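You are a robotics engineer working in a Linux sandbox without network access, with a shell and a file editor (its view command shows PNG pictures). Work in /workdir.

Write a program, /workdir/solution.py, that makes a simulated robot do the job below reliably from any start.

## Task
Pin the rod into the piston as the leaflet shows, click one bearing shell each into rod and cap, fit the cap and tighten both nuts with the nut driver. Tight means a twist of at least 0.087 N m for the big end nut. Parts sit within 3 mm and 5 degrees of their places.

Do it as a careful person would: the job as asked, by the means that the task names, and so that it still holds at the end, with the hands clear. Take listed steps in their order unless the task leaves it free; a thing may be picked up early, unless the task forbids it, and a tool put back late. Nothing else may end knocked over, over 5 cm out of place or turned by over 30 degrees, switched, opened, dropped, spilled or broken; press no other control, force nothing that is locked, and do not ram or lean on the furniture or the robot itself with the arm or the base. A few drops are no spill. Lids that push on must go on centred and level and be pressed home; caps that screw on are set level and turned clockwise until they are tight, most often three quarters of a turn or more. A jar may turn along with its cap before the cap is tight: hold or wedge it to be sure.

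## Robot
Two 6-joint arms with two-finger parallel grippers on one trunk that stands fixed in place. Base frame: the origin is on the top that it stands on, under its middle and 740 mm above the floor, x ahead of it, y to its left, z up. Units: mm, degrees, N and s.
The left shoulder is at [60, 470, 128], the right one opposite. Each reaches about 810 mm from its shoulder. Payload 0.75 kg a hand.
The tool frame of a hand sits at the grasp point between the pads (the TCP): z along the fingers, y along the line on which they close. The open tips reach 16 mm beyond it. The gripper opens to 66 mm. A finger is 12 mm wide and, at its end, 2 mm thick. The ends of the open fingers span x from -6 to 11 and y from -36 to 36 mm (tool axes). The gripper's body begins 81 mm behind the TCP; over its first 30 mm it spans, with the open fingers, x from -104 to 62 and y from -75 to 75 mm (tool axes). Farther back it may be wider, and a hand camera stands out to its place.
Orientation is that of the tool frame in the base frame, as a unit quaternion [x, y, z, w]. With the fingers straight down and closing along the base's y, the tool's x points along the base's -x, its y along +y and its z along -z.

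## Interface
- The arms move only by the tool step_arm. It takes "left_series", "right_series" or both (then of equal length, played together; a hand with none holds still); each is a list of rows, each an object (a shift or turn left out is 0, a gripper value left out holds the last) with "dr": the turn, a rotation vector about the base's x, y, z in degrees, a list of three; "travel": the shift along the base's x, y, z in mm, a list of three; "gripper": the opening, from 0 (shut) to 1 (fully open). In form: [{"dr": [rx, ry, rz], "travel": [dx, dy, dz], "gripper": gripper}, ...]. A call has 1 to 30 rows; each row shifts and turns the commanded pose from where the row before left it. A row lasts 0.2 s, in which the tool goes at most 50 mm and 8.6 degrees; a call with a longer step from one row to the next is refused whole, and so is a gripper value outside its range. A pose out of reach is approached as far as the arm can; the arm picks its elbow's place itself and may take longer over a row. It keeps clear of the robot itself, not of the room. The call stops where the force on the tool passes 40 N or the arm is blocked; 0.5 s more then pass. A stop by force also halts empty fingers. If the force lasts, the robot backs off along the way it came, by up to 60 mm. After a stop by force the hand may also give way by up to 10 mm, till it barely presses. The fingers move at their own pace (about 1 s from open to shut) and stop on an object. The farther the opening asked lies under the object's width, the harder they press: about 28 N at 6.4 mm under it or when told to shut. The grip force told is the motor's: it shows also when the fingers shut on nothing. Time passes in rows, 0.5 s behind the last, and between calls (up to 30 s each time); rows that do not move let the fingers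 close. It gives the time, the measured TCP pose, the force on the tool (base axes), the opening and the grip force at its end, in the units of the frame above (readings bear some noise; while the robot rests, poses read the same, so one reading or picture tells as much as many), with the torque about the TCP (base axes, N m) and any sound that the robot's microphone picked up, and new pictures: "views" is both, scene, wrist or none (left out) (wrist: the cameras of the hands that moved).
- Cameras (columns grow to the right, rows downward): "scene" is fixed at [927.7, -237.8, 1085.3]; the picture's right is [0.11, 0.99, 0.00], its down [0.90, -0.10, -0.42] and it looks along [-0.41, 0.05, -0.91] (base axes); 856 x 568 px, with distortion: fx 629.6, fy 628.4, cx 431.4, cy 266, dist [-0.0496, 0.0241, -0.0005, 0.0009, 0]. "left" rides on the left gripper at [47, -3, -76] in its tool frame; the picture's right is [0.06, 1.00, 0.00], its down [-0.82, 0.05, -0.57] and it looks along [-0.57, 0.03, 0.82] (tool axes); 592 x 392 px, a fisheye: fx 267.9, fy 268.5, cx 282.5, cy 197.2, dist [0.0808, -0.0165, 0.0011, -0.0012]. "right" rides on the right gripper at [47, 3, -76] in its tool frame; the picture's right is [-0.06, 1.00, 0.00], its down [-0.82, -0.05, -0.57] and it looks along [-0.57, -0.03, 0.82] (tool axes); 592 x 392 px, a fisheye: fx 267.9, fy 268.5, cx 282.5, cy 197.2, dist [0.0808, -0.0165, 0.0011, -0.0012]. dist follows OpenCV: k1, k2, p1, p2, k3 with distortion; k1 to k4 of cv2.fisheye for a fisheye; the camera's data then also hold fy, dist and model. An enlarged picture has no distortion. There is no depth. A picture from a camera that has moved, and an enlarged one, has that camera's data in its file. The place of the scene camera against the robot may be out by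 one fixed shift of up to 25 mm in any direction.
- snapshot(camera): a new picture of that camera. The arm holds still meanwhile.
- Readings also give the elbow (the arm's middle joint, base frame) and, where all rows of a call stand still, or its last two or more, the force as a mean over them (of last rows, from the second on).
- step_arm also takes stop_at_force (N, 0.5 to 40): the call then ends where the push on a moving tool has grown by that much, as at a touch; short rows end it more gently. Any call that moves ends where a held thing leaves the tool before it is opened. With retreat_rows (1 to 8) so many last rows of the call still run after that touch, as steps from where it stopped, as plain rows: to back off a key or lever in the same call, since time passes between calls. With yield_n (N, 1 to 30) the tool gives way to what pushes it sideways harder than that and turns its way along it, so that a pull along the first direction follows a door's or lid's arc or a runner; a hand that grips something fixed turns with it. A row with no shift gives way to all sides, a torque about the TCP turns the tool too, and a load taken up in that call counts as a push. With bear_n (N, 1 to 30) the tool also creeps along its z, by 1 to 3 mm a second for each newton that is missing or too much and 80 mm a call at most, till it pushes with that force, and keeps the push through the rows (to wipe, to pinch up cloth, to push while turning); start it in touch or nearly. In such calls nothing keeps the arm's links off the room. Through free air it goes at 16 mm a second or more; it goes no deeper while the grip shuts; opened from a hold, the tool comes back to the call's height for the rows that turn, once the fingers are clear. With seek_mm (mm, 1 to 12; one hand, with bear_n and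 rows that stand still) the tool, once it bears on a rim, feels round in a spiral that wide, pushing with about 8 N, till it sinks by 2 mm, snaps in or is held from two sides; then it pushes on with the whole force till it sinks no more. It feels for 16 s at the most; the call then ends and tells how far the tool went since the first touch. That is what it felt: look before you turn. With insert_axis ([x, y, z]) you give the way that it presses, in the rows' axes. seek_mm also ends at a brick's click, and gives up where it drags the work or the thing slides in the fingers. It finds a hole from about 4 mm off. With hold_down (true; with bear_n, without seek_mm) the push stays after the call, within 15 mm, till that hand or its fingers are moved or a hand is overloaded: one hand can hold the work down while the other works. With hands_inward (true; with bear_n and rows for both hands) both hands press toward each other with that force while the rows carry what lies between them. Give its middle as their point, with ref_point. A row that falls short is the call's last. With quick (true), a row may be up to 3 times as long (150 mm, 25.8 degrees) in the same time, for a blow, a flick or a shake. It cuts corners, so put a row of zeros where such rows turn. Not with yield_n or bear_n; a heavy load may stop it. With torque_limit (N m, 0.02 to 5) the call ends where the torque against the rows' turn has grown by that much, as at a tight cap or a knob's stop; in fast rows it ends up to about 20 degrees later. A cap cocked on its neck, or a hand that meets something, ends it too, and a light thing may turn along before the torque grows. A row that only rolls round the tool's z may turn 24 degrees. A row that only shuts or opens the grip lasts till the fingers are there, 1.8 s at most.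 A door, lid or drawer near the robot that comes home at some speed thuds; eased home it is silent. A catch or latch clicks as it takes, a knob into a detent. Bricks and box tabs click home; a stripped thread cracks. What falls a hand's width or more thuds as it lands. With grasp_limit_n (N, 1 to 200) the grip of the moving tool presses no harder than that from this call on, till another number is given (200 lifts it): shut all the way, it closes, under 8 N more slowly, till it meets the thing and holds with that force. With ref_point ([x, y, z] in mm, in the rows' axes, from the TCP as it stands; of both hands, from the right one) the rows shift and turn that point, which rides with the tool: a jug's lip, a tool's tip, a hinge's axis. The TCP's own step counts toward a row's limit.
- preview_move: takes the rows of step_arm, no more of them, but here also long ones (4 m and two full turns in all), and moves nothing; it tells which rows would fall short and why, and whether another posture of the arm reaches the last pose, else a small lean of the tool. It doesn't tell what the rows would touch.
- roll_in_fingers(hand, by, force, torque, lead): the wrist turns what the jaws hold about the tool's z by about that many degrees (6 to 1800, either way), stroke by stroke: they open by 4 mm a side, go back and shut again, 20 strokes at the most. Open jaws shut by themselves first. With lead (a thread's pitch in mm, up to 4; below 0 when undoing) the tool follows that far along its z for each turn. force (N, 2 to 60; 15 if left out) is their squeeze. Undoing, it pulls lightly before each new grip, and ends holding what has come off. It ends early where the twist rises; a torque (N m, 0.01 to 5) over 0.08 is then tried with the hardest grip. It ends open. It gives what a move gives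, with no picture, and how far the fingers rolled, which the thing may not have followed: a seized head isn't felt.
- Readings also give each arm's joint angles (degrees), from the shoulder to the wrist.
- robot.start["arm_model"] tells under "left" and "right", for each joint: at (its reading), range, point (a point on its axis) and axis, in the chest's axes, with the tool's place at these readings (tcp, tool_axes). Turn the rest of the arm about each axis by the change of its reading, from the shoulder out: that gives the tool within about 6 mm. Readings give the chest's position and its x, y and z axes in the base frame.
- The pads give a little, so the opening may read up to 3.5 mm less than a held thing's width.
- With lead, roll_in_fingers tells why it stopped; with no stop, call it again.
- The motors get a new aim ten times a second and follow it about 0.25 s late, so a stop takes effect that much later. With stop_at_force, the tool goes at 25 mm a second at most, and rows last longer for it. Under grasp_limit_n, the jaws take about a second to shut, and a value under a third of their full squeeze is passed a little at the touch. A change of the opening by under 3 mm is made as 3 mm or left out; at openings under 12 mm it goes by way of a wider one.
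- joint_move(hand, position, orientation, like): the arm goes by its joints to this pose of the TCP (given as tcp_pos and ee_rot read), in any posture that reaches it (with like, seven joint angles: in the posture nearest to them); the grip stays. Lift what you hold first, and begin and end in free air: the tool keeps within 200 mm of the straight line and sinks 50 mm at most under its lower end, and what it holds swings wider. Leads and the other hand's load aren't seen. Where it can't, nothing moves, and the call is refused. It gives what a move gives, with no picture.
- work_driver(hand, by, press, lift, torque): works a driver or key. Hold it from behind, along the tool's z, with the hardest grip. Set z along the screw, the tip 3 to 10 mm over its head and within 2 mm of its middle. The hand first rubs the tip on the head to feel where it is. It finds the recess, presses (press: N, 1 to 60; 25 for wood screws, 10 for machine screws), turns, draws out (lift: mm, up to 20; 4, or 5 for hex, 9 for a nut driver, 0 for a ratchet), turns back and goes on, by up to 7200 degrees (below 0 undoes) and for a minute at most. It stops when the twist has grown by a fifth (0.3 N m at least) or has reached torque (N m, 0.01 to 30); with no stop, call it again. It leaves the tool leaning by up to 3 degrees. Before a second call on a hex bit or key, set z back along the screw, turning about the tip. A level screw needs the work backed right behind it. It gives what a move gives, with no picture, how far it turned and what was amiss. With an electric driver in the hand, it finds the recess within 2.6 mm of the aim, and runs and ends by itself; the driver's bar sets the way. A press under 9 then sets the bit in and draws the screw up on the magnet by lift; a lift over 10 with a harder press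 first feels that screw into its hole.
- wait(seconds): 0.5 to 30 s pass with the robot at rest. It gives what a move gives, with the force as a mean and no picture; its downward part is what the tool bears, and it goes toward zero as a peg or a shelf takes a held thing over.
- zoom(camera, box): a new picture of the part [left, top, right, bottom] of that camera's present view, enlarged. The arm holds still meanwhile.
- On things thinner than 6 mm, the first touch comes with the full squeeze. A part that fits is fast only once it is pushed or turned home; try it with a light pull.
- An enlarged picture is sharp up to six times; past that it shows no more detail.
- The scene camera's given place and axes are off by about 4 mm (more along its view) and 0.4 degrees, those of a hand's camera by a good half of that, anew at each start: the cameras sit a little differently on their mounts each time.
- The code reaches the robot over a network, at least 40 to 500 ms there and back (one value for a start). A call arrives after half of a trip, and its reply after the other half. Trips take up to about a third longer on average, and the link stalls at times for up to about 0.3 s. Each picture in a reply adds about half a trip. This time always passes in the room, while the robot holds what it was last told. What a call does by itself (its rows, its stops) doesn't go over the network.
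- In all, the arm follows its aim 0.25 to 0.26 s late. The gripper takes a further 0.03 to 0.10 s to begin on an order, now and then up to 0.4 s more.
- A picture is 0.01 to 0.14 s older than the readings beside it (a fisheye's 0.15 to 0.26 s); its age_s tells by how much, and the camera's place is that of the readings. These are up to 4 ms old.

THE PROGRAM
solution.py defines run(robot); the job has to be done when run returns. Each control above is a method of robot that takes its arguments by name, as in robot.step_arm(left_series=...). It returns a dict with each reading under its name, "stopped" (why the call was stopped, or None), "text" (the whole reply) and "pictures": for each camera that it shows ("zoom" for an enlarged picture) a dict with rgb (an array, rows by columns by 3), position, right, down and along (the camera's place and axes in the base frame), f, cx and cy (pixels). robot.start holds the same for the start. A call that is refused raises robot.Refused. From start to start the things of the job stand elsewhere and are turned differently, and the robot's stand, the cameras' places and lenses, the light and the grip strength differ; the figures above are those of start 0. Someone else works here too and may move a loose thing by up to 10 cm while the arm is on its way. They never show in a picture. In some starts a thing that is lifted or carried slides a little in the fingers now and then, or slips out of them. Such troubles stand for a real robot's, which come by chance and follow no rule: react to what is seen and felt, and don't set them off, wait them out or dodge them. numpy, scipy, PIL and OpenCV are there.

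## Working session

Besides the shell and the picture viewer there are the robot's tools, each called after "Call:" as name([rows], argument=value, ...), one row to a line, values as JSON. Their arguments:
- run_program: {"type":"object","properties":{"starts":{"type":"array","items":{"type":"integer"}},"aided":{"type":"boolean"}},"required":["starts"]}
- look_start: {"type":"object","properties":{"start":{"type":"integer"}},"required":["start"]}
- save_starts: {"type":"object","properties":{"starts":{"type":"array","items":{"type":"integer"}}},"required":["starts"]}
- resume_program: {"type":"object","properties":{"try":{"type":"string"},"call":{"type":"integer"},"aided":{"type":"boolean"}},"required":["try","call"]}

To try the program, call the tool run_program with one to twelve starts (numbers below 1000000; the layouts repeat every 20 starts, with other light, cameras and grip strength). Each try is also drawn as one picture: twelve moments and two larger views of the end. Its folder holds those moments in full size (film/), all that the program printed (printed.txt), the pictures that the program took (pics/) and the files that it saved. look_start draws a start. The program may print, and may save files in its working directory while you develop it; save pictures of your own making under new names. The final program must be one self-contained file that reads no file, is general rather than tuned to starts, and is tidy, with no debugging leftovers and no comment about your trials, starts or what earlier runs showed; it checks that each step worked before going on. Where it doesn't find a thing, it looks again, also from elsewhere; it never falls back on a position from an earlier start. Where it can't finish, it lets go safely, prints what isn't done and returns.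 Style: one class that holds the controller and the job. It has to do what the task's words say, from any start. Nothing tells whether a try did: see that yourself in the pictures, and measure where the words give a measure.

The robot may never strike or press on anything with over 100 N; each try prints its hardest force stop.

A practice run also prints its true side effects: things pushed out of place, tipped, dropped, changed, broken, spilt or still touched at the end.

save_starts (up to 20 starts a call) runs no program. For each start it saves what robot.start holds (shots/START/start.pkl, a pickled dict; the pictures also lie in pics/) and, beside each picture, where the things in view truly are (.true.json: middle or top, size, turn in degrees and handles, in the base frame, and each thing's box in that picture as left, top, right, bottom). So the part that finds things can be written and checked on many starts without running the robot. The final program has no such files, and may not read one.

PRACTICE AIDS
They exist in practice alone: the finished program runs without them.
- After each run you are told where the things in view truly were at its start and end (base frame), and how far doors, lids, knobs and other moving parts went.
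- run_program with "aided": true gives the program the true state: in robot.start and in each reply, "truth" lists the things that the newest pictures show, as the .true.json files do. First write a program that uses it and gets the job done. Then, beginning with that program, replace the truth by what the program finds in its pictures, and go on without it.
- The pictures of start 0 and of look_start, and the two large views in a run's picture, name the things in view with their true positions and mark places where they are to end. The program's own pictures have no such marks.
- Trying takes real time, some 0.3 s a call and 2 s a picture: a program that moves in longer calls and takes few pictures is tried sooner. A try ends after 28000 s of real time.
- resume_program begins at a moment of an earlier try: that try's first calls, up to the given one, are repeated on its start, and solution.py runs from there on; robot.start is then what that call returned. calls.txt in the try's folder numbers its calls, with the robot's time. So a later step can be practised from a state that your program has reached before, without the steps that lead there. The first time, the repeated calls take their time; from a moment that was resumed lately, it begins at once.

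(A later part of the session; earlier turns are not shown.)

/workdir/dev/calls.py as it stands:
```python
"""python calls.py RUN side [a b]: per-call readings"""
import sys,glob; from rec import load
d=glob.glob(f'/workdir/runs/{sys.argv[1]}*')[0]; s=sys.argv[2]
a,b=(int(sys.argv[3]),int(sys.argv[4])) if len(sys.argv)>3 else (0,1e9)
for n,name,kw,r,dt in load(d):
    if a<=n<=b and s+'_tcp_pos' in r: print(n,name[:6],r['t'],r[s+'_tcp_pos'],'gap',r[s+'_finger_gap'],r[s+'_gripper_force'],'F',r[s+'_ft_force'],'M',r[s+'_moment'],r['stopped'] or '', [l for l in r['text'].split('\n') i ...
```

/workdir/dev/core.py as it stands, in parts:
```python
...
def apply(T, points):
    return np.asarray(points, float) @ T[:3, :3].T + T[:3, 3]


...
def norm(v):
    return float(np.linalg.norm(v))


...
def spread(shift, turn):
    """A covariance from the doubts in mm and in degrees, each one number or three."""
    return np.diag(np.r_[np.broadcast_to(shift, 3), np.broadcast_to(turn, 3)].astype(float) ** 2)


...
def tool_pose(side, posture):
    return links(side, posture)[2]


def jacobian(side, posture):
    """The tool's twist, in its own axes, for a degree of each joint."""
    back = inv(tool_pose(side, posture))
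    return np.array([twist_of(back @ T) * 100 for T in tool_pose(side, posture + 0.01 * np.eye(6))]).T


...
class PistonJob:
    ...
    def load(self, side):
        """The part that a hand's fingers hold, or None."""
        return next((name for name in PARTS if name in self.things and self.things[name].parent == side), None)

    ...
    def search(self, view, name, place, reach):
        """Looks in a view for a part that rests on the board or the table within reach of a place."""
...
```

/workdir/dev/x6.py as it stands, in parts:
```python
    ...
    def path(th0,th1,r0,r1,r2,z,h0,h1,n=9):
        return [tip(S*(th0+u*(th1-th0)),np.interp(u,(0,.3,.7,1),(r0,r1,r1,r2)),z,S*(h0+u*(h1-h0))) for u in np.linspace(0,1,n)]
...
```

```bash
cd /workdir; grep -n "STEP 11" runs/067_start42/log.txt; sed -n '/=== STEP 11/,$p' runs/067_start42/log.txt | grep -vE "^\S+ \S+       (left|right|rod|cap) " | cut -c1-165 | head -120
```

```text
513:[807 t1067] === STEP 11 tightening the nut 2
[807 t1067] === STEP 11 tightening the nut 2
[807 t1067] choose driver ld 3.9 30.5 tilt 56 head -60 x [-0.29  0.48 -0.83] at [ -1.  37. 248.] 0.2s
[808 t1072] travel left tilt 56 head -60 x [-0.28  0.48 -0.83] at [-19.  65. 272.] 0.2s
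[810 t1073] look left ok board:0.92/145 0.0s
[812 t1074] look left ok driver:0.67/136 board:0.85/164 0.3s
[815 t1076] look left ok driver:0.76/156 board:0.83/242 0.1s
[816 t1077] settle left 0.71 in 1
[817 t1078] fingers left 0 -> 30.8 force 31.1
[822 t1082] look left ok driver:0.78/156 board:0.86/252 0.1s
[822 t1082]       driver [ 1.48 -0.31 -0.29 -0.23 -1.9  -0.76]
[823 t1085] travel left tilt 54 head -31 x [-0.5   0.31 -0.81] at [ -2. -25. 278.] 0.1s
[826 t1086] look left scene ok driver:0.76/230 cap:0.87/299 board:0.84/322 rod:0.71/60 0.1s
[826 t1086]       driver [-0.65 -0.34  0.21 -0.47  1.17  0.67]
[830 t1090] look left scene ok nut 2:0.96/98 rod:0.86/73 driver:0.77/287 board:0.85/348 cap:0.90/438 0.2s
[830 t1090]    offset driver [ 0.07 -1.25 10.01  0.08  0.9  -0.32]
[840 t1099] settle left 0.61 in 10
[841 t1100] advance driver to [  0.44 -28.83 200.27] short 3.1 off [ 1.08 -0.54  3.06  0.04 -0.26 -0.25]
[844 t1101] look left scene ok driver:0.77/298 cap:0.89/455 board:0.85/349 rod:0.80/73 0.2s
[844 t1101]       driver [-0.16  0.01  0.09  0.01  0.22  0.88]
[844 t1101]    offset driver [-0.16 -0.07  3.08 -0.09 -0.26  0.47]
[848 t1103] look left scene ok nut 2:0.90/149 rod:0.84/69 driver:0.73/266 board:0.83/321 cap:0.89/395 1.0s
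[848 t1103]       driver [ 0.   -0.01  0.02  0.01 -0.06  3.81]
[848 t1103]    offset driver [ 0.56 -0.42 13.78 -0.04  0.3  -3.58]
[858 t1115] settle left 0.90 in 10
[859 t1116] advance driver to [  0.46 -29.03 200.23] short 2.9 off [ 0.81 -1.61  2.92  0.15 -0.11 -0.3 ]
[862 t1117] look left scene ok driver:0.72/283 cap:0.91/479 board:0.85/339 rod:0.79/73 1.0s
[862 t1117]       driver [-0.03 -0.08  0.07 -0.03  0.    1.39]
[862 t1117]    offset driver [-0.27 -0.33  3.44 -0.27 -0.36  1.41]
[866 t1120] look left scene ok nut 2:0.93/154 rod:0.79/72 driver:0.74/269 board:0.83/318 cap:0.90/391 0.9s
[866 t1120]    offset driver [-0.51  0.23 13.68  0.12 -0.24  0.6 ]
[876 t1132] settle left 0.87 in 10
[877 t1133] advance driver to [  0.38 -30.26 200.06] short 4.1 off [ 0.83 -1.07  4.1  -0.13 -0.4  -0.18]
[880 t1134] look left scene ok driver:0.75/295 cap:0.90/463 board:0.84/340 rod:0.81/76 0.2s
[880 t1134]    offset driver [-0.94 -0.25  4.3  -0.32 -0.77 -0.12]
[884 t1136] look left scene ok nut 2:0.86/146 rod:0.91/77 driver:0.77/266 board:0.86/333 cap:0.90/400 0.7s
[884 t1136]       driver [-0.03 -0.01  0.01  0.05  0.02  1.52]
[884 t1136]    offset driver [ 0.73 -1.21 13.3   0.15  0.08  1.46]
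[894 t1147] settle left 0.47 in 10
[895 t1148] advance driver to [  0.52 -31.51 199.82] short 4.3 off [ 0.91 -1.58  4.32 -0.02 -0.25 -0.37]
[898 t1149] look left scene ok driver:0.74/278 cap:0.90/459 board:0.86/351 rod:0.80/74 1.0s
[898 t1149]    offset driver [ 0.26 -1.46  4.55 -0.01 -0.25 -0.16]
[902 t1152] look left scene ok nut 2:0.89/161 rod:0.86/73 driver:0.75/260 board:0.82/317 cap:0.90/385 0.2s
[902 t1152]       nut 2 [-0.02  0.   -0.02  0.01 -0.01 -7.27]
[902 t1152]       driver [-0.03  0.01  0.01 -0.02  0.01 -7.01]
[902 t1152]    offset driver [ 0.23  0.26 15.    0.1   0.12  0.3 ]
[912 t1162] settle left 0.27 in 10
[913 t1163] advance driver to [  0.43 -31.69 199.74] short 4.8 off [ 0.87 -0.62  4.76  0.33 -0.42 -0.28]
[916 t1164] look left scene ok driver:0.76/277 cap:0.90/457 board:0.86/355 rod:0.82/78 0.2s
[916 t1164]    offset driver [-0.01  0.12  4.02  0.13 -0.38  0.38]
[920 t1166] look left scene ok nut 2:0.91/160 rod:0.89/76 driver:0.76/260 board:0.84/330 cap:0.89/385 0.2s
[920 t1166]       nut 2 [-0.02  0.   -0.    0.01 -0.   -0.67]
[920 t1166]       driver [ 0.02  0.01  0.02  0.04 -0.02 -1.11]
[930 t1179] settle left 1.44 in 10
[931 t1180] advance driver to [  0.41 -31.94 199.71] short 5.1 off [-0.4  -0.01  5.06  0.13 -0.23  0.02]
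[934 t1181] look left scene ok driver:0.68/252 cap:0.90/499 board:0.85/312 rod:0.83/80 1.0s
[934 t1181]       driver [-0.41 -0.51 -0.01 -0.97  0.79  0.43]
[934 t1181]    offset driver [-0.43 -0.49  4.74 -0.89  0.81  0.51]
[935 t1184] TROUBLE Unfinished('the driver does not go onto the nut 2') seat_driver:2576 < tighten:2586 < logged:70
[938 t1186] advance driver to [ -0.52 -32.02 208.12] short 4.6 off [-0.73 -0.03 -4.59  0.01  0.44 -0.07]
[940 t1188] fingers left 44 -> 43.7 force 0.1
[942 t1194] travel left tilt 11 head -18 x [-0.87  0.46 -0.18] at [-250.  325.  338.] 0.1s
[944 t1194] look scene ok board:0.93/1384 0.0s
[944 t1194] follow_board [-0.11 -0.45  0.01 -0.   -0.    0.07]
[946 t1200] travel left tilt 52 head -70 x [-0.88 -0.45  0.14] at [-64.  43. 298.] 0.0s
[948 t1200] look left ok piston:0.63/64 board:0.81/361 0.0s
[950 t1200] rediscover driver False  15.8s
[950 t1200] inspect driver [ -0. -32. 248.]
[951 t1220] travel left tilt 40 head -44 x [-0.58 -0.8   0.11] at [-96.  -0. 140.] 0.0s
[953 t1222] look left ok piston:0.69/178 board:0.91/634 0.0s
[954 t1222] rediscover driver False  0.1s
[955 t1222] rediscover driver False  0.1s
[956 t1228] travel left tilt 11 head -19 x [-0.87  0.46 -0.18] at [-248.  326.  338.] 0.0s
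[958 t1238] travel left tilt 50 head -61 x [-0.81 -0.57  0.14] at [ 51. 115. 153.] 0.0s
[960 t1239] look left ok board:0.93/263 0.0s
[962 t1239] rediscover driver False  7.8s
[963 t1251] travel left tilt 10 head -20 x [-0.87  0.46 -0.18] at [-249.  325.  338.] 0.0s
[964 t1251] inspect driver [-420 -486   20]
[966 t1262] travel right tilt 16 head 45 x [ 0.81 -0.59  0.05] at [-414. -540.  152.] 0.1s
[968 t1263] look right ok board:0.82/93 0.0s
[969 t1263] rediscover driver False  0.2s
[970 t1263] rediscover driver False  0.1s
[972 t1275] travel right tilt 10 head 1 x [-0.89 -0.44 -0.16] at [-246. -389.  337.] 0.1s
[974 t1284] travel right tilt 19 head 14 x [ 0.4  -0.91  0.06] at [-366. -474.  215.] 0.0s
[976 t1285] look right ok board:0.80/169 0.0s
[978 t1285] rediscover driver False  8.0s
[978 t1285] inspect driver [-60 102  20]
[979 t1299] travel right tilt 10 head 2 x [-0.88 -0.44 -0.17] at [-247. -389.  338.] 0.0s
[980 t1303] travel left tilt 28 head -53 x [-0.7  -0.71  0.08] at [-132.  128.  157.] 0.0s
[982 t1304] look left ok piston:0.73/113 board:0.90/593 0.0s
[983 t1304] rediscover driver False  0.1s
[984 t1304] rediscover driver False  0.1s
[985 t1309] travel left tilt 11 head -20 x [-0.87  0.46 -0.19] at [-249.  326.  339.] 0.0s
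[987 t1316] travel left tilt 28 head -115 x [-0.96  0.27  0.08] at [-251.   97.  223.] 0.0s
[989 t1317] look left ok piston:0.71/73 board:0.91/529 0.0s
[991 t1317] rediscover driver False  6.3s
[991 t1317] inspect driver [  60 -141   20]
[992 t1328] travel left tilt 10 head -19 x [-0.87  0.46 -0.18] at [-249.  326.  338.] 0.0s
[993 t1332] travel right tilt 28 head 32 x [ 0.65 -0.76  0.08] at [  28. -212.  157.] 0.0s
[995 t1334] look right ok piston:0.82/33 board:0.88/719 0.0s
[996 t1334] rediscover driver False  0.1s
[997 t1334] rediscover driver False  0.1s
[998 t1341] travel right tilt 11 head 1 x [-0.89 -0.43 -0.17] at [-247. -390.  337.] 0.0s
[1000 t1351] travel left tilt 57 head -67 x [-0.87 -0.47  0.14] at [ 58.  99. 143.] 0.0s
[1002 t1352] look left ok board:0.93/277 0.0s
[1004 t1352] rediscover driver False  7.2s
[1004 t1352] inspect driver [ 15 165  20]
[1005 t1364] travel left tilt 28 head -45 x [-0.58 -0.81  0.09] at [-61. 180. 157.] 0.1s
[1007 t1365] look left ok board:0.88/395 0.0s
[1008 t1365] rediscover driver False  0.1s
[1009 t1365] rediscover driver False  0.1s
[1010 t1370] travel left tilt 11 head -20 x [-0.87  0.45 -0.18] at [-248.  326.  337.] 0.0s
[1011 t1370] inspect driver [-40 -85   0]
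[1012 t1380] travel left tilt 58 head -82 x [-0.96 -0.22  0.15] at [-101.   33.  103.] 0.0s
[1014 t1381] look left ok piston:0.74/161 board:0.85/671 0.0s
[1015 t1381] rediscover driver False  0.1s
[1016 t1381] rediscover driver False  0.1s
[1016 t1381] inspect driver [120 -85   0]
[1017 t1388] travel left tilt 10 head -20 x [-0.87  0.46 -0.18] at [-249.  326.  337.] 0.0s
[1018 t1394] travel right tilt 41 head 41 x [ 0.74 -0.66  0.12] at [  78. -179.  141.] 0.0s
[1020 t1395] look right ok piston:0.61/42 board:0.89/674 0.0s
```

```bash
cd /workdir; wc -l /tmp/p17.txt; grep -v "| ok" /tmp/p17.txt | cut -c1-170; awk -F'|' '{n[$1]++} END{for(k in n) print k,n[k]}' /tmp/p17.txt; pkill -f p17.py
```

```text
20 /tmp/p17.txt
Traceback (most recent call last):
  File "/tmp/p17.py", line 21, in <module>
    try: res=J.attempt(step,2) or 'ok'
             ~~~~~~~~~^^^^^^^^
  File "/workdir/dev/dv.py", line 73, in attempt
    r=super().attempt(logged,tries)
  File "/workdir/dev/core.py", line 2706, in attempt
    self.recover()
    ~~~~~~~~~~~~^^
  File "/workdir/dev/core.py", line 2681, in recover
    self.command(side, self.holding(side, arm.posture).clip(*(JOINT_ENDS + [0.1, -0.1]).T))
    ~~~~~~~~~~~~^^^^^^^^^^^^^^^^^^^^^^^^^^^^^^^^^^^^^^^^^^^^^^^^^^^^^^^^^^^^^^^^^^^^^^^^^^^
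  File "/workdir/dev/core.py", line 1590, in command
    reply = self.take_in(self.robot.joint_move(hand=side, position=T[:3, 3].tolist(), like=like,
                         ^^^^^^^^^^^^^^^^^^^^^
AttributeError: 'Fake' object has no attribute 'joint_move'
  File "/workdir/dev/core.py", line 2706, in attempt 1
  File "/workdir/dev/dv.py", line 73, in attempt 1
  File "/tmp/p17.py", line 21, in <module> 1
AttributeError: 'Fake' object has no attribute 'joint_move' 1
  File "/workdir/dev/core.py", line 1590, in command 1
    ~~~~~~~~~~~~^^ 1
    try: res=J.attempt(step,2) or 'ok' 1
Traceback (most recent call last): 1
  File "/workdir/dev/core.py", line 2681, in recover 1
rod  1
piston  1
    self.recover() 1
    ~~~~~~~~~~~~^^^^^^^^^^^^^^^^^^^^^^^^^^^^^^^^^^^^^^^^^^^^^^^^^^^^^^^^^^^^^^^^^^^^^^^^^^^ 1
    self.command(side, self.holding(side, arm.posture).clip(*(JOINT_ENDS + [0.1, -0.1]).T)) 1
pin  1
    reply = self.take_in(self.robot.joint_move(hand=side, position=T[:3, 3].tolist(), like=like, 1
                         ^^^^^^^^^^^^^^^^^^^^^ 1
    r=super().attempt(logged,tries) 1
             ~~~~~~~~~^^^^^^^^ 1
shell 2  1
```

```bash
cd /workdir; cat > /tmp/p51.py <<'E'
import glob,re,sys
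for f in sorted(glob.glob('/workdir/runs/06[4-9]_start*/log.txt')):
    L=open(f).read().split('\n'); on=False
    for l in L:
        if '=== STEP' in l: on='tightening' in l; step=l.split()[4]; out=[]; gap=tr=None; done=False
        if not on or done: continue
        if 'fingers' in l and ' 0 ->' in l: gap=l.split()[6]
        if ' travel ' in l: tr=' '.join(l.split()[3:8])+' y'+re.search(r'at \[\s*(\S+)\s+(\S+)',l).group(2)
        if ' settle ' in l: st=l.split()[4]+'/'+l.split()[6]; T=tr
        if 'advance driver' in l: out.append(f"{st}:{l.split('short ')[1].split()[0]}"); st=''
        if 'TROUBLE' in l: out.append('TROUBLE')
        if ' arc ' in l or 'to be found' in l: print(f.split('/')[3],step,gap,T,' '.join(out)); done=True
E
python /tmp/p51.py
```

```text
064_start22 10 26.9 left tilt 55 head -15 y33. 0.12/6:0.6 :1.0
064_start22 11 30.7 left tilt 54 head -33 y-26. 0.40/10:2.2 :2.2
064_start24 10 26.6 left tilt 57 head -15 y30. 0.28/4:1.0 :1.2
064_start24 11 30.7 left tilt 54 head -38 y-27. 0.65/10:0.2 :1.2
064_start26 10 26.6 left tilt 54 head -17 y36. 0.44/8:0.4 :1.1
064_start26 11 27.4 left tilt 55 head -39 y-26. 0.76/10:0.0 :1.5
064_start28 10 26.7 left tilt 55 head -20 y30. 0.35/6:0.6 :0.9
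064_start28 11 26.7 left tilt 55 head -38 y-27. 0.26/8:0.5 :1.7
064_start29 10 30.9 left tilt 52 head -33 y30. 0.66/10:4.0 0.36/10:4.4 0.42/10:0.7 :1.6
064_start29 11 30.6 right tilt 54 head 37 y-31. 0.29/4:4.7 0.55/10:0.4 :1.0
065_start32 10 26.8 left tilt 57 head -22 y36. 0.48/10:2.5 :1.1
065_start32 11 26.8 left tilt 56 head -34 y-27. 0.75/10:0.9 :1.1
065_start33 10 30.8 left tilt 57 head -46 y33. 0.66/10:5.3 0.16/6:0.5 :2.2
065_start33 11 30.8 left tilt 55 head -35 y-26. 0.31/2:4.1 0.83/10:-1.6 :0.9
065_start34 10 26.7 left tilt 57 head -17 y31. 0.22/10:3.3 0.80/10:2.4 :1.1
065_start34 11 30.7 left tilt 55 head -35 y-26. 0.36/8:1.2 :1.2
065_start37 10 26.7 left tilt 57 head -17 y34. 0.43/8:4.6 0.35/2:1.1 :0.8
065_start37 11 30.8 right tilt 55 head 27 y-30. 0.11/2:4.6 0.74/10:3.4 0.36/4:3.5 0.39/10:4.3 0.68/10:3.1 0.38/6:4.1 0.24/4:3.4 0.35/6:4.0 TROUBLE 0.45/10:3.5 1.23/10:3.6 0.34/2:3.9 0.60/9:4.4 0.31/2:4.0 0.39/8:4.1 0.26/2:3.5 0.46/10:3.1 TROUBLE 0.69/10:3.5 0.35/4:3.5 1.10/10:4.2 0.27/4:3.5 0.21/6:3.9 0.21/10:3.4 0.43/10:3.6 0.68/10:3.3 TROUBLE 0.62/10:4.0 1.26/10:3.3 0.33/10:3.4 0.41/10:4.5 0.74/10:4.0 0.23/2:3.6 0.35/6:3.7 0.45/8:3.4 TROUBLE 0.49/10:3.2 0.31/6:4.5 0.44/8:3.3 1.01/10:3.5 0.38/10:3.6 0.33/8:3.3 0.30/4:3.4 0.29/2:3.2 TROUBLE 1.25/10:3.5 0.39/4:3.5 0.33/4:3.4 0.24/6:3.5 0.17/2:4.0 0.52/10:4.6 0.98/10:4.1 0.15/4:3.4 TROUBLE 1.12/10:3.4 0.23/6:3.5 1.59/10:7.0 1.12/10:3.4 2.67/10:8.4 0.40/8:3.5 0.31/4:4.4 0.34/8:4.3 TROUBLE :10.3 0.29/6:2.5 :1.2
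065_start38 10 26.9 left tilt 57 head -20 y32. 0.26/2:-0.1 :1.0
065_start38 11 30.7 left tilt 55 head -38 y-26. 0.76/10:3.3 0.47/8:2.5 :1.2
065_start39 10 26.8 left tilt 55 head -12 y34. 0.41/8:2.0 :1.3
065_start39 11 30.7 left tilt 58 head -26 y-26. 0.30/2:3.4 0.48/10:4.5 0.36/5:2.5 :1.1
065_start50 10 26.8 left tilt 64 head -47 y31. 0.53/10:-1.0 :0.9
065_start50 11 26.8 right tilt 56 head 49 y-32. 0.15/6:5.4 0.25/10:5.2 0.21/4:5.5 0.35/4:-1.0 :0.7
066_start136 10 31.0 left tilt 55 head -148 y35. 0.26/4:0.7 :1.0
066_start136 11 30.6 right tilt 56 head 52 y-28. 0.25/6:5.0 0.30/2:-0.3 :0.9
066_start41 10 30.7 left tilt 54 head -47 y32. 0.26/2:0.0 :1.8
066_start41 11 30.7 left tilt 52 head -38 y-27. 0.56/10:3.7 0.71/10:0.1 :1.0
066_start48 10 27.0 left tilt 55 head -21 y36. 0.21/6:0.1 :1.3
066_start48 11 26.8 left tilt 57 head -39 y-26. 0.32/10:5.3 0.39/6:5.3 0.34/2:0.8 :0.6
066_start52 10 26.9 left tilt 56 head -17 y33. 0.44/8:4.9 0.42/6:1.1 :1.2
066_start52 11 30.7 left tilt 55 head -29 y-27. TROUBLE 0.29/5:-1.3 0.20/4:0.5 :1.2
066_start54 10 26.9 left tilt 55 head -20 y31. 0.81/10:1.5 :1.3
066_start54 11 29.7 left tilt 61 head -33 y-30. 0.31/4:4.4 1.29/9:4.2 0.44/10:4.4 0.25/10:4.4 0.94/10:3.6 0.38/10:4.4 TROUBLE 0.32/2:4.3 0.27/4:3.4 0.30/2:2.4 :2.7 0.47/8:3.5 0.69/10:4.8 0.43/10:-0.4 :1.5
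066_start57 10 26.9 left tilt 55 head -18 y32. TROUBLE 0.44/5:0.1 :0.5 :0.7 :0.4 0.65/10:5.0 0.35/10:1.3 :1.8
066_start57 11 26.9 left tilt 57 head -35 y-26. 1.12/10:5.5 0.69/10:5.1 0.32/8:0.3 :0.8
066_start65 10 26.7 left tilt 56 head -26 y36. 0.23/4:0.9 :1.3
066_start65 11 30.7 right tilt 56 head 83 y-31. 0.37/10:0.5 :1.5
067_start40 10 26.9 left tilt 54 head -16 y30. 0.38/8:2.3 0.67/10:2.2 :0.9
067_start40 11 30.8 left tilt 57 head -36 y-26. 0.84/10:2.0 :1.1
067_start42 10 26.9 left tilt 55 head -16 y34. 0.23/2:0.8 :1.2
067_start42 11 30.8 left tilt 54 head -31 y-25. 0.61/10:3.1 0.90/10:2.9 0.87/10:4.1 0.47/10:4.3 0.27/10:4.8 1.44/10:5.1 TROUBLE :4.6 TROUBLE
067_start44 10 26.7 left tilt 55 head -16 y33. 0.32/10:1.3 :1.2
067_start44 11 30.7 left tilt 58 head -40 y-25. 0.33/4:-1.8 :1.4
067_start46 10 26.7 left tilt 55 head -16 y31. 0.34/10:-0.5 :1.1
067_start46 11 30.8 left tilt 56 head -38 y-26. 0.82/10:-0.6 :1.2
067_start49 10 31.0 left tilt 53 head -34 y29. 1.15/10:2.2 0.90/10:-1.1 :0.8
067_start49 11 27.0 right tilt 60 head 70 y-30. 0.29/2:5.2 0.53/10:3.3 :1.3
067_start51 10 30.8 left tilt 56 head -43 y37. 0.89/10:2.5 :1.0
067_start51 11 30.8 right tilt 55 head 74 y-31. 0.28/8:5.1 0.40/8:0.7 :1.2
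067_start63 10 26.8 left tilt 56 head -16 y30. 0.35/8:3.8 :2.3
067_start63 11 30.9 left tilt 55 head -39 y-25. 0.30/4:-0.6 :0.9
067_start72 10 27.1 left tilt 52 head -17 y34. TROUBLE 0.67/1:0.7 :1.0 :1.0 :0.5 1.09/10:-0.3 :1.3
067_start72 11 30.6 left tilt 62 head -27 y-32. 0.27/7:3.4 0.77/10:3.3 1.71/10:4.8 0.59/10:4.5 6.33/10:3.8 27.30/10:-33.9 TROUBLE :5.9 0.38/8:4.8 0.71/10:3.7 0.27/2:3.8 0.31/10:3.7 0.71/10:5.0 0.29/2:4.8 TROUBLE 0.90/10:3.7 0.79/10:3.8 0.24/10:3.6 0.49/10:3.5 0.25/6:5.4 0.34/2:5.1 TROUBLE 0.29/6:4.9 0.36/4:2.7 0.37/8:4.4 0.66/10:2.3 :1.0
```

```bash
cd /workdir; cat > /tmp/p52.py <<'E'
import sys; sys.path.insert(0,'/workdir/dev')
from off import *
run,a,b=sys.argv[1],int(sys.argv[2]),int(sys.argv[3])
f=open(f'/workdir/runs/{run}/moves.pkl','rb')
while True:
    try: m=pickle.load(f)
    except EOFError: break
    if a<=m['n']<=b:
        s=m['side']; e=apply(tool_pose(s,m['q']),PAD)-apply(tool_pose(s,m['aim']),PAD)
        print(m['n'],'mv',m['moves'].round(2),'err',(m['q']-m['aim']).round(2),'xyz',e.round(1),'play',m['play'].round(2),'' if m['push'] is None else 'PUSH')
        q=m['q']
print(q)
E
python /tmp/p52.py 067_start42 827 877
```

```text
827 mv [ -2.04   1.01   0.42   8.83   0.8  -11.25] err [-0.15  0.19 -0.06  0.04  0.06  0.05] xyz [-0.9 -1.5 -1.9] play [-0.08 -0.04 -0.01  0.01  0.01  0.03] 
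831 mv [ 0.26 -0.61  0.73  0.1  -0.78 -0.79] err [-0.15  0.41 -0.49 -0.09  0.55  0.13] xyz [-0.9 -1.3 -2.6] play [-0.05  0.04 -0.06  0.02  0.03  0.04] 
832 mv [ 0.03 -0.58  1.38  0.55 -1.19 -0.58] err [-0.   -0.02 -0.12 -0.04  0.12  0.2 ] xyz [-0.1  0.1  0.8] play [-0.05  0.03 -0.05  0.01  0.04  0.05] 
833 mv [ 0.12  0.19 -0.76 -0.4   0.52  0.23] err [ 0.08 -0.19  0.08 -0.4  -0.15  0.34] xyz [-0.3 -0.   1.6] play [-0.04  0.04 -0.1  -0.01  0.04  0.04] 
834 mv [-0.2   0.01  0.82  0.86 -0.49 -0.79] err [ 0.09 -0.03 -0.23  0.03  0.13  0.1 ] xyz [0.8 1.  1.8] play [-0.02  0.05 -0.09 -0.02  0.04  0.04] 
835 mv [ 0.03  0.2  -0.66 -0.47  0.51  0.35] err [ 0.01  0.04  0.19 -0.25 -0.09  0.26] xyz [-0.4 -0.5 -2.1] play [-0.02  0.03 -0.04 -0.03  0.05  0.03] 
836 mv [-0.13 -0.22  0.7   0.71 -0.56 -0.72] err [ 0.07  0.2  -0.89 -0.21  0.52  0.42] xyz [0.8 0.3 3. ] play [-0.01 -0.01 -0.01 -0.03  0.05  0.04] 
837 mv [ 0.05 -0.03  0.   -0.23  0.13  0.03] err [-0.03  0.02  0.14 -0.2  -0.02  0.15] xyz [-0.7 -0.6 -1.6] play [-0.01 -0.01 -0.02 -0.04  0.04  0.03] 
838 mv [-0.09 -0.19  0.74  0.65 -0.62 -0.61] err [ 0.01  0.1  -0.21 -0.07  0.32  0.14] xyz [ 0.   0.4 -0.3] play [-0.01 -0.01 -0.02 -0.04  0.05  0.04] 
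839 mv [ 0.11  0.08 -0.67 -0.37  0.33  0.3 ] err [ 0.02 -0.05 -0.22 -0.43  0.16  0.38] xyz [-0.7 -0.4  1.4] play [ 0.    0.01 -0.04 -0.06  0.05  0.03] 
840 mv [-0.14 -0.12  1.11  0.89 -0.8  -0.83] err [-0.02  0.26 -0.42  0.13  0.24 -0.16] xyz [ 0.6 -0.2 -0.2] play [ 0.01  0.02 -0.04 -0.06  0.05  0.02] 
841 mv [ 0.01 -0.53  2.12  0.44 -1.52 -0.7 ] err [-0.01  0.04 -0.53 -0.31  0.1   0.4 ] xyz [-0.1 -1.   3.1] play [ 0.01  0.02 -0.04 -0.06  0.05  0.02] PUSH
845 mv [ 0.1   0.44 -2.11 -1.13  1.45  1.81] err [ 0.04  0.15 -0.37 -0.38  0.36  0.39] xyz [-0.2 -0.1 -0.3] play [ 0.01  0.01 -0.03 -0.07  0.04  0.01] 
849 mv [-0.83  1.16 -1.97  3.58  2.52 -4.8 ] err [ 0.02  0.12 -0.27 -0.28  0.31  0.25] xyz [-0.2  0.  -0.6] play [ 0.01  0.01 -0.01 -0.05  0.03  0.02] 
850 mv [-0.15 -0.34  1.24  0.76 -0.97 -0.73] err [-0.04  0.22 -0.29  0.21  0.2  -0.26] xyz [ 0.4 -0.1 -0.6] play [ 0.01  0.02 -0.01 -0.06  0.04  0.01] 
851 mv [ 0.16 -0.02 -0.65 -0.65  0.45  0.71] err [ 0.09 -0.21 -0.07 -0.25  0.05  0.29] xyz [-0.   0.8  2.6] play [ 0.01  0.01 -0.02 -0.06  0.03 -0.  ] 
852 mv [-0.21  0.01  1.02  0.71 -0.7  -0.75] err [-0.01  0.01 -0.14  0.27  0.05 -0.21] xyz [0.5 0.4 1.3] play [ 0.01  0.02 -0.01 -0.07  0.03 -0.01] 
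853 mv [ 0.13  0.2  -0.8  -0.71  0.6   0.66] err [ 0.03  0.04 -0.22 -0.12  0.17  0.27] xyz [0.1 0.3 0.6] play [ 0.01  0.03 -0.02 -0.06  0.03 -0.01] 
854 mv [-0.16 -0.25  1.17  0.58 -0.83 -0.73] err [-0.04  0.35 -0.51  0.12  0.29 -0.2 ] xyz [ 0.5 -0.4 -0.7] play [ 0.01  0.05 -0.01 -0.06  0.03 -0.02] 
855 mv [ 0.16 -0.15 -0.44 -0.57  0.36  0.65] err [ 0.04  0.07 -0.26 -0.2   0.33  0.29] xyz [-0.1  0.5  0.1] play [ 0.01  0.05 -0.01 -0.06  0.02 -0.03] 
856 mv [-0.16 -0.28  1.22  0.65 -0.98 -0.75] err [ 0.06 -0.18  0.57  0.06 -0.58 -0.41] xyz [ 0.4 -0.  -0.8] play [ 0.02  0.05 -0.02 -0.05  0.01 -0.04] 
857 mv [ 0.05  0.38 -1.51 -0.5   1.23  0.86] err [ 0.03 -0.39  0.6   0.14 -0.58 -0.03] xyz [-0.   0.2  1.5] play [ 0.02  0.08 -0.04 -0.05  0.02 -0.05] 
858 mv [-0.15  0.18  0.35  0.31 -0.07 -0.43] err [ 0.07  0.27 -0.43 -0.13  0.38  0.02] xyz [ 0.8  0.5 -1. ] play [ 0.03  0.07 -0.05 -0.04  0.02 -0.06] 
859 mv [-0.08 -0.6   2.24  0.73 -1.66 -0.96] err [-0.14 -0.02 -0.42 -0.14  0.18  0.38] xyz [-1.2 -1.4  3. ] play [ 0.03  0.07 -0.05 -0.04  0.02 -0.06] PUSH
863 mv [ 0.31  0.12 -1.44 -1.8   0.56  2.96] err [ 0.03 -0.03  0.11  0.19  0.02 -0.39] xyz [ 0.4  0.8 -0.4] play [ 0.01  0.06 -0.04 -0.04  0.01 -0.04] 
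867 mv [ 0.27  0.24 -0.61 -1.12  0.22  1.22] err [-0.11  0.35 -0.71  0.04  0.49  0.26] xyz [-0.2 -0.8  0.2] play [ 0.02  0.06 -0.05 -0.03  0.01 -0.05] 
868 mv [-0.01 -0.55  1.65  0.41 -1.15 -0.72] err [-0.11  0.17 -0.09  0.28  0.08 -0.27] xyz [-0.1 -0.6 -1.2] play [ 0.02  0.08 -0.06 -0.04  0.01 -0.05] 
869 mv [ 0.23  0.03 -0.84 -0.73  0.58  0.71] err [ 0.04 -0.06  0.08 -0.15 -0.03 -0.02] xyz [-0.1  0.1 -0. ] play [ 0.02  0.08 -0.06 -0.04  0.01 -0.05] 
870 mv [-0.16 -0.14  0.86  0.6  -0.63 -0.44] err [ 0.12 -0.04  0.14 -0.28 -0.16  0.17] xyz [ 0.4  0.3 -0.6] play [ 0.03  0.09 -0.06 -0.03  0.   -0.05] 
871 mv [ 0.    0.24 -1.08 -0.16  0.82  0.27] err [-0.02 -0.08  0.07  0.2  -0.03 -0.23] xyz [0.1 0.4 0.7] play [ 0.03  0.1  -0.07 -0.03  0.   -0.04] 
872 mv [-0.1  -0.12  0.87  0.26 -0.63 -0.22] err [ 0.04 -0.03  0.22  0.07 -0.19 -0.04] xyz [ 0.4  0.2 -0.8] play [ 0.03  0.11 -0.08 -0.03  0.   -0.04] 
873 mv [ 0.08  0.22 -1.16 -0.51  0.85  0.48] err [ 0.08 -0.28  0.46 -0.13 -0.34  0.01] xyz [-0.1  0.5  0.4] play [ 0.03  0.11 -0.08 -0.04  0.   -0.04] 
874 mv [-0.2   0.08  0.48  0.58 -0.32 -0.47] err [-0.07  0.59 -0.36  0.66 -0.41 -0.11] xyz [ 2.2 -1.7 -2.3] play [ 0.03  0.06 -0.15 -0.07 -0.05 -0.03] 
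875 mv [ 0.19 -0.39 -0.57 -1.11  1.07  0.55] err [ 0.01  0.16 -0.34 -0.4   0.39  0.53] xyz [-0.5 -0.3 -0.7] play [ 0.03  0.07 -0.13 -0.07 -0.06 -0.04] 
876 mv [-0.13 -0.36  1.29  0.86 -1.05 -0.99] err [-0.07  0.16 -0.7   0.01  0.6  -0.01] xyz [-0.3  0.1  2. ] play [ 0.03  0.05 -0.09 -0.08 -0.04 -0.05] 
877 mv [ 0.06 -0.49  2.51  0.56 -1.91 -0.89] err [-0.01 -0.1  -0.48 -0.43  0.13  0.28] xyz [-0.6 -0.9  4.1] play [ 0.03  0.05 -0.09 -0.07 -0.04 -0.05] PUSH
[-49.14  37.67  42.92  26.4   50.51 -36.41]
```

```bash
cd /workdir; python /tmp/p52.py 067_start42 927 941; cd dev; python calls.py 067_start42 left 930 940 | cut -c1-200; cd ..; sed -n '/=== STEP 11/,$p' runs/067_start72/log.txt | grep -vE "^\S+ \S+       (left|right|rod|cap) " | cut -c1-165 | sed -n '1,75p'
```

```text
927 mv [ 0.31  0.11 -1.45 -0.88  0.57  0.75] err [-0.18  0.07  0.95  0.28 -0.43 -0.37] xyz [-0.3 -2.1 -6. ] play [ 0.01  0.49 -0.57  0.04  0.18  0.03] 
928 mv [ 0.06  0.44 -1.2   0.12  0.34  0.07] err [-0.06 -0.38  1.2   0.31 -0.3  -0.17] xyz [-0.1  0.1 -2.6] play [ 0.02  0.47 -0.56  0.04  0.18  0.02] 
929 mv [ 0.18 -0.12 -0.95 -0.71  0.39  0.46] err [ 0.09 -0.2   0.66 -0.17  0.21  0.06] xyz [-0.1  1.3 -3.1] play [ 0.    0.56 -0.48  0.03  0.16  0.02] 
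930 mv [-0.21  0.7  -0.91  0.57 -0.3  -0.36] err [-0.08 -1.1   2.69  0.55 -1.43 -0.96] xyz [ 0.5 -1.2 -1.5] play [ 0.    0.66 -0.62 -0.02  0.01 -0.04] 
931 mv [ 0.08 -3.53  7.77  0.74 -3.28 -2.7 ] err [-0.03  0.4  -1.65 -0.13  0.82  0.63] xyz [-0.4  0.5  5.1] play [ 0.    0.61 -0.58 -0.02  0.01 -0.04] PUSH
935 mv [-0.07  0.09 -2.05  0.09  0.42  1.23] err [-0.08  0.81  0.56  0.14  0.21  0.07] xyz [  0.4  -1.1 -13.8] play [ 0.01  0.37 -0.38 -0.02 -0.07 -0.07] 
938 mv [ 0.    3.92 -8.79 -1.08  3.91  3.1 ] err [ 0.   -2.84  6.43  0.69 -2.59 -1.91] xyz [ 0.   0.3 -4.5] play [ 0.01  0.36 -0.37 -0.02 -0.07 -0.07] PUSH
941 mv [ -2.08 -10.01  14.99   2.53  -2.72  -5.  ] err [-0.15 -0.01 -0.69 -0.03  0.45  0.29] xyz [-1.4 -0.4  4.1] play [-0.04  0.18 -0.2  -0.02 -0.05 -0.04] 
[-55.1   41.94  32.3   38.09  67.43 -48.32]
930 step_a 1179.2 [553.7, 1.2, 262.0] gap 30.8 31.2 F [-1.2, 1.0, 5.6] M [0.03, 0.19, 0.06]  []
931 joint_ 1180.1 [552.9, 3.1, 262.3] gap 30.8 31.6 F [10.2, -13.3, 1.0] M [0.05, 0.21, 0.03]  []
932 wait 1181.2 [552.8, 3.2, 262.1] gap 30.8 31.2 F [9.9, -13.5, 0.8] M [0.08, 0.21, 0.1]  []
935 step_a 1183.6 [552.7, 2.2, 261.1] gap 30.8 31.5 F [-6.6, 8.2, -2.0] M [-0.09, -0.16, -0.04]  []
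936 joint_ 1184.3 [552.2, 1.4, 260.7] gap 30.8 31.0 F [6.8, -10.3, 6.5] M [0.02, 0.19, 0.09]  []
937 joint_ 1185.1 [552.2, 1.4, 260.7] gap 30.8 31.0 F [6.2, -9.8, 6.9] M [0.03, 0.14, 0.09]  []
938 step_a 1186.0 [552.0, 1.6, 261.1] gap 30.8 31.1 F [0.6, -0.8, 3.8] M [0.14, 0.09, 0.12]  []
939 step_a 1187.0 [551.6, 2.6, 262.3] gap 30.8 31.2 F [0.6, -1.5, 0.0] M [0.06, 0.12, 0.09]  []
940 step_a 1187.9 [552.7, -0.1, 249.1] gap 43.7 0.1 F [8.2, -11.2, 0.8] M [0.08, 0.14, 0.08]  []
[935 t1300] === STEP 11 tightening the nut 2
[935 t1300] choose driver ld 3.6 30.5 tilt 55 head -7 x [-0.57  0.05 -0.82] at [ -3.  34. 248.] 0.2s
[936 t1302] travel left tilt 55 head -7 x [-0.57  0.05 -0.82] at [-37.  37. 271.] 0.1s
[938 t1303] look left ok board:0.98/43 0.0s
[940 t1305] look left ok driver:0.65/131 board:0.90/26 0.2s
[943 t1307] look left ok driver:0.61/123 board:0.73/22 0.2s
[944 t1309] settle left 0.61 in 1
[945 t1310] fingers left 0 -> 30.8 force 30.4
[949 t1313] look left ok driver:0.74/151 0.3s
[950 t1315] travel left tilt 55 head -33 x [-0.5   0.29 -0.82] at [ -1. -28. 277.] 0.1s
[953 t1316] look left scene ok driver:0.72/226 cap:0.88/237 rod:0.97/33 board:0.89/210 0.8s
[953 t1316]       driver [ 0.23 -0.13  0.03 -0.15 -0.33  2.56]
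[957 t1322] look left scene ok rod:0.90/37 board:0.90/328 driver:0.69/218 nut 2:0.88/146 cap:0.91/280 1.0s
[957 t1322]       nut 2 [ 0.02  0.01  0.06 -0.01  0.01 -7.38]
[957 t1322]    offset driver [ 1.92 -1.45 16.23 -0.02  0.13  0.19]
[964 t1330] settle left 0.27 in 7
[965 t1331] advance driver to [  0.85 -29.   200.22] short 3.4 off [ 0.88  2.45  3.34  0.43  0.19 -0.11]
[968 t1332] look left scene ok rod:0.89/42 driver:0.69/229 cap:0.89/324 board:0.89/339 0.9s
[968 t1332]    offset driver [ 0.19  0.33  3.54  1.18 -0.1   0.23]
[972 t1336] look left scene ok rod:0.92/36 board:0.90/323 driver:0.74/237 nut 2:0.90/130 cap:0.93/311 1.0s
[972 t1336]    offset driver [ 0.85  0.59 13.29 -0.41 -0.    0.44]
[982 t1349] settle left 0.77 in 10
[983 t1350] advance driver to [  0.69 -30.22 200.07] short 3.3 off [ 0.03  0.62  3.33  0.13  0.06 -0.15]
[986 t1351] look left scene ok rod:0.93/37 driver:0.72/241 cap:0.87/309 board:0.89/358 0.8s
[986 t1351]    offset driver [0.04 0.07 3.6  0.32 0.24 0.31]
[990 t1354] look left scene ok rod:0.88/37 board:0.89/320 driver:0.75/241 nut 2:0.90/142 cap:0.92/298 0.7s
[990 t1354]    offset driver [ 0.53  0.6  13.78 -0.32 -0.2   0.58]
[1000 t1367] settle left 1.71 in 10
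[1001 t1368] advance driver to [  0.82 -29.33 200.19] short 4.8 off [0.02 0.74 4.75 0.48 0.16 0.1 ]
[1004 t1369] look left scene ok rod:0.86/37 driver:0.72/242 cap:0.88/303 board:0.90/361 1.1s
[1004 t1369]    offset driver [-0.13  0.72  4.64  0.48  0.1   0.29]
[1008 t1372] look left scene ok rod:0.93/40 board:0.90/336 driver:0.69/224 nut 2:0.95/139 cap:0.92/296 1.1s
[1008 t1372]       nut 2 [ 0.02  0.    0.04 -0.01  0.   -7.03]
[1008 t1372]    offset driver [-0.14 -0.33 13.15 -0.36 -0.04  0.09]
[1018 t1386] settle left 0.59 in 10
[1019 t1386] advance driver to [  0.8 -28.7 200.3] short 4.5 off [-0.63  0.17  4.46  0.24  0.31  0.23]
[1022 t1388] look left scene ok rod:0.93/39 driver:0.73/244 cap:0.92/328 board:0.89/379 0.8s
[1022 t1388]    offset driver [-0.7  -1.12  4.51  0.62  0.43  0.75]
[1026 t1391] look left scene ok rod:0.93/39 board:0.89/337 driver:0.66/227 nut 2:0.93/141 cap:0.91/284 1.1s
[1026 t1391]       nut 2 [ 0.01 -0.01 -0.01 -0.    0.   -7.3 ]
[1036 t1407] settle left 6.33 in 10
[1037 t1408] advance driver to [  0.79 -29.49 200.2 ] short 3.8 off [ 5.22 -0.54  3.8   0.3  -0.33  0.03]
[1040 t1409] look left scene ok rod:0.93/38 driver:0.74/254 cap:0.84/316 board:0.82/475 0.9s
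[1040 t1409]       driver [-0.24  0.11 -0.31 -0.12  0.58  1.76]
[1040 t1409]    offset driver [ 5.05 -2.53  3.96  0.91  0.47  1.76]
[1044 t1412] look left scene FAIL rod:0.85/41 board:0.84/546 driver:0.41/141 nut 2:0.85/70 cap:0.84/315 0.8s
[1044 t1412]       nut 2 [-0.01 -0.   -0.13  0.    0.    3.51]
[1044 t1412]       driver [ 0.04  0.05 -0.03  0.06  0.03 -1.29]
[1046 t1412] look scene ok board:0.94/1212 0.0s
[1046 t1412] follow_board [-0.05 -0.64  0.   -0.   -0.    0.01]
[1047 t1412] rediscover driver True [-1.61  5.97  1.2   5.9   1.71 -2.09] 1.0s
[1047 t1412]    offset nut 2 [-0.15 -0.46 -0.09 -0.01 -0.03 -0.07]
[1047 t1412]    offset driver [-1.61  5.96  1.2   5.9   1.72 -2.1 ]
[1047 t1412]    offset cap [ 0.07  0.49  0.1  -0.01  0.04  0.07]
[1047 t1412] look left scene ok rod:0.90/43 board:0.81/527 driver:0.79/271 nut 2:0.91/83 cap:0.85/327 0.2s
[1047 t1412]       nut 2 [-0.02 -0.   -0.12  0.    0.01 -2.74]
[1047 t1412]    offset driver [ 5.44 -3.78  9.02  6.77  1.11  0.49]
[1057 t1433] settle left 27.30 in 10
[1058 t1434] advance driver to [ -0.66 -31.9  199.46] short -33.9 off [ 21.19 -12.27 -33.85  -1.45  -2.17  -0.04]
[1061 t1435] look left scene FAIL rod:0.85/51 driver:0.45/129 cap:0.88/417 board:0.82/441 0.9s
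[1061 t1435]       driver [-0.81 -0.51 -0.2   0.04  1.18  0.77]
[1063 t1435] look scene ok board:0.94/1199 0.0s
[1063 t1435] follow_board [ 0.   -0.15  0.   -0.   -0.    0.01]
[1064 t1435] rediscover driver True [-2.11 14.32  2.44 17.34  2.52 -0.98] 1.1s
[1064 t1435] TROUBLE Unfinished('the driver has moved') check:1198 < look:1481 < look_at_stud:2500 < sinks:2561 < seat_driver:2572
[1067 t1442] advance driver to [-22.78 -29.97 166.08] short 5.9 off [ 0.36 -3.43 -5.23 -0.36 -0.63  0.27]
[1069 t1444] SOUND heard: thud 'thud'
[1069 t1444] fingers left 44 -> 43.5 force 0.1
[1071 t1450] travel left tilt 12 head -10 x [-0.9   0.38 -0.2 ] at [-246.  330.  342.] 0.1s
[1073 t1450] look scene ok board:0.94/1192 0.0s
[1073 t1450] follow_board [-0.   -0.01  0.   -0.   -0.    0.  ]
[1075 t1455] travel left tilt 59 head -97 x [-0.99  0.02  0.16] at [-43.  88. 239.] 0.0s
[1077 t1457] look left ok piston:0.54/37 board:0.86/424 0.0s
[1079 t1457] rediscover driver False  7.2s
[1079 t1457] inspect driver [-21. -17. 203.]
```

```bash
cd /workdir; cat > /tmp/p53.py <<'E'
import sys; sys.path.insert(0,'/workdir/dev')
from off import *
R=[]
for f in sorted(glob.glob('/workdir/runs/06[4-7]_start*/moves.pkl')):
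    run=f.split('/')[3]; f=open(f,'rb'); prev=None
    while True:
        try: m=pickle.load(f)
        except EOFError: break
        if m['push'] is None:
            s=m['side']; J=jacobian(s,m['aim']); b=np.linalg.inv(J); sg=np.sqrt(np.diag(b@spread(0.3,0.12)@b.T))
            e=apply(tool_pose(s,m['q']),PAD)-apply(tool_pose(s,m['aim']),PAD); size=norm((J@m['moves'])[:3])
            near=prev is not None and prev['n']==m['n']-1
            R.append((run,size,near,m['aim'][2],np.abs(m['moves'])/sg,e,sg,m['q']-m['aim'],m['moves']))
        prev=m
pickle.dump(R,open('/tmp/R53.pkl','wb'))
R=[r for r in R if r[1]<9 and r[2]]
print(len(R))
el=np.array([r[3] for r in R]); ratio=np.array([r[4][:3].min() for r in R]); E=np.array([r[5] for r in R]); SG=np.array([r[6] for r in R])
def rs(x): return 1.48*np.median(np.abs(x),axis=0)
for a,b in ((0,40),(40,50),(50,65),(65,90),(90,180)):
    k=(el>=a)&(el<b); print('elbow',a,b,k.sum(),'sigma',np.median(SG[k],0))
    for c,d in ((0,.5),(.5,1),(1,1.5),(1.5,2),(2,3),(3,99)):
        j=k&(ratio>=c)&(ratio<d)
        if j.sum()>8: print('   ratio',c,d,j.sum(),rs(E[j]),'p90',np.percentile(np.abs(E[j]),90,axis=0))
E
python /tmp/p53.py
```

```text
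5135
elbow 0 40 287 sigma [0.05 0.22 0.44 0.2  0.31 0.27]
   ratio 0 0.5 128 [0.48 0.52 2.25] p90 [0.88 1.2  5.15]
   ratio 0.5 1 63 [0.41 0.45 1.89] p90 [0.62 0.62 2.84]
   ratio 1 1.5 35 [0.36 0.44 1.55] p90 [0.59 0.72 4.03]
   ratio 1.5 2 32 [0.47 0.3  1.06] p90 [0.69 0.67 2.12]
   ratio 2 3 16 [0.36 0.33 0.84] p90 [0.6  0.53 1.16]
   ratio 3 99 13 [0.55 0.64 0.68] p90 [0.81 0.7  2.21]
elbow 40 50 1300 sigma [0.05 0.15 0.31 0.21 0.27 0.24]
   ratio 0 0.5 550 [0.44 0.48 1.53] p90 [0.7  0.77 2.8 ]
   ratio 0.5 1 371 [0.4  0.42 1.25] p90 [0.75 0.69 2.42]
   ratio 1 1.5 206 [0.46 0.42 1.08] p90 [0.78 0.73 1.87]
   ratio 1.5 2 103 [0.37 0.48 0.94] p90 [0.81 0.77 1.37]
   ratio 2 3 60 [0.58 0.41 1.15] p90 [0.85 0.66 1.81]
   ratio 3 99 10 [0.26 0.38 0.25] p90 [0.62 0.49 0.5 ]
elbow 50 65 1443 sigma [0.05 0.12 0.24 0.2  0.22 0.23]
   ratio 0 0.5 446 [0.47 0.57 1.63] p90 [1.06 0.92 5.36]
   ratio 0.5 1 377 [0.48 0.49 1.32] p90 [0.99 0.88 5.21]
   ratio 1 1.5 258 [0.56 0.47 1.31] p90 [1.08 0.93 5.39]
   ratio 1.5 2 138 [0.64 0.43 1.34] p90 [0.98 0.78 2.22]
   ratio 2 3 141 [0.98 0.43 1.29] p90 [1.11 0.81 1.82]
   ratio 3 99 83 [0.56 0.53 0.48] p90 [0.94 0.93 1.69]
elbow 65 90 1621 sigma [0.05 0.1  0.18 0.19 0.18 0.22]
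   ratio 0 0.5 317 [0.44 0.46 1.03] p90 [0.76 0.78 2.  ]
   ratio 0.5 1 349 [0.43 0.46 0.78] p90 [0.72 0.74 1.61]
   ratio 1 1.5 276 [0.41 0.47 0.66] p90 [0.74 0.78 1.29]
   ratio 1.5 2 231 [0.41 0.41 0.66] p90 [0.77 0.75 1.22]
   ratio 2 3 239 [0.54 0.46 0.56] p90 [0.85 0.79 1.07]
   ratio 3 99 209 [0.54 0.44 0.48] p90 [0.91 0.74 1.17]
elbow 90 180 484 sigma [0.06 0.08 0.14 0.2  0.16 0.23]
   ratio 0 0.5 78 [0.56 0.54 0.66] p90 [0.74 0.74 1.18]
   ratio 0.5 1 104 [0.35 0.43 0.68] p90 [0.71 0.69 1.06]
   ratio 1 1.5 85 [0.5  0.41 0.59] p90 [0.75 0.69 1.04]
   ratio 1.5 2 75 [0.33 0.38 0.59] p90 [0.62 0.7  0.78]
   ratio 2 3 79 [0.42 0.43 0.4 ] p90 [0.67 0.73 0.84]
   ratio 3 99 63 [0.4  0.47 0.5 ] p90 [0.56 0.73 0.82]
```

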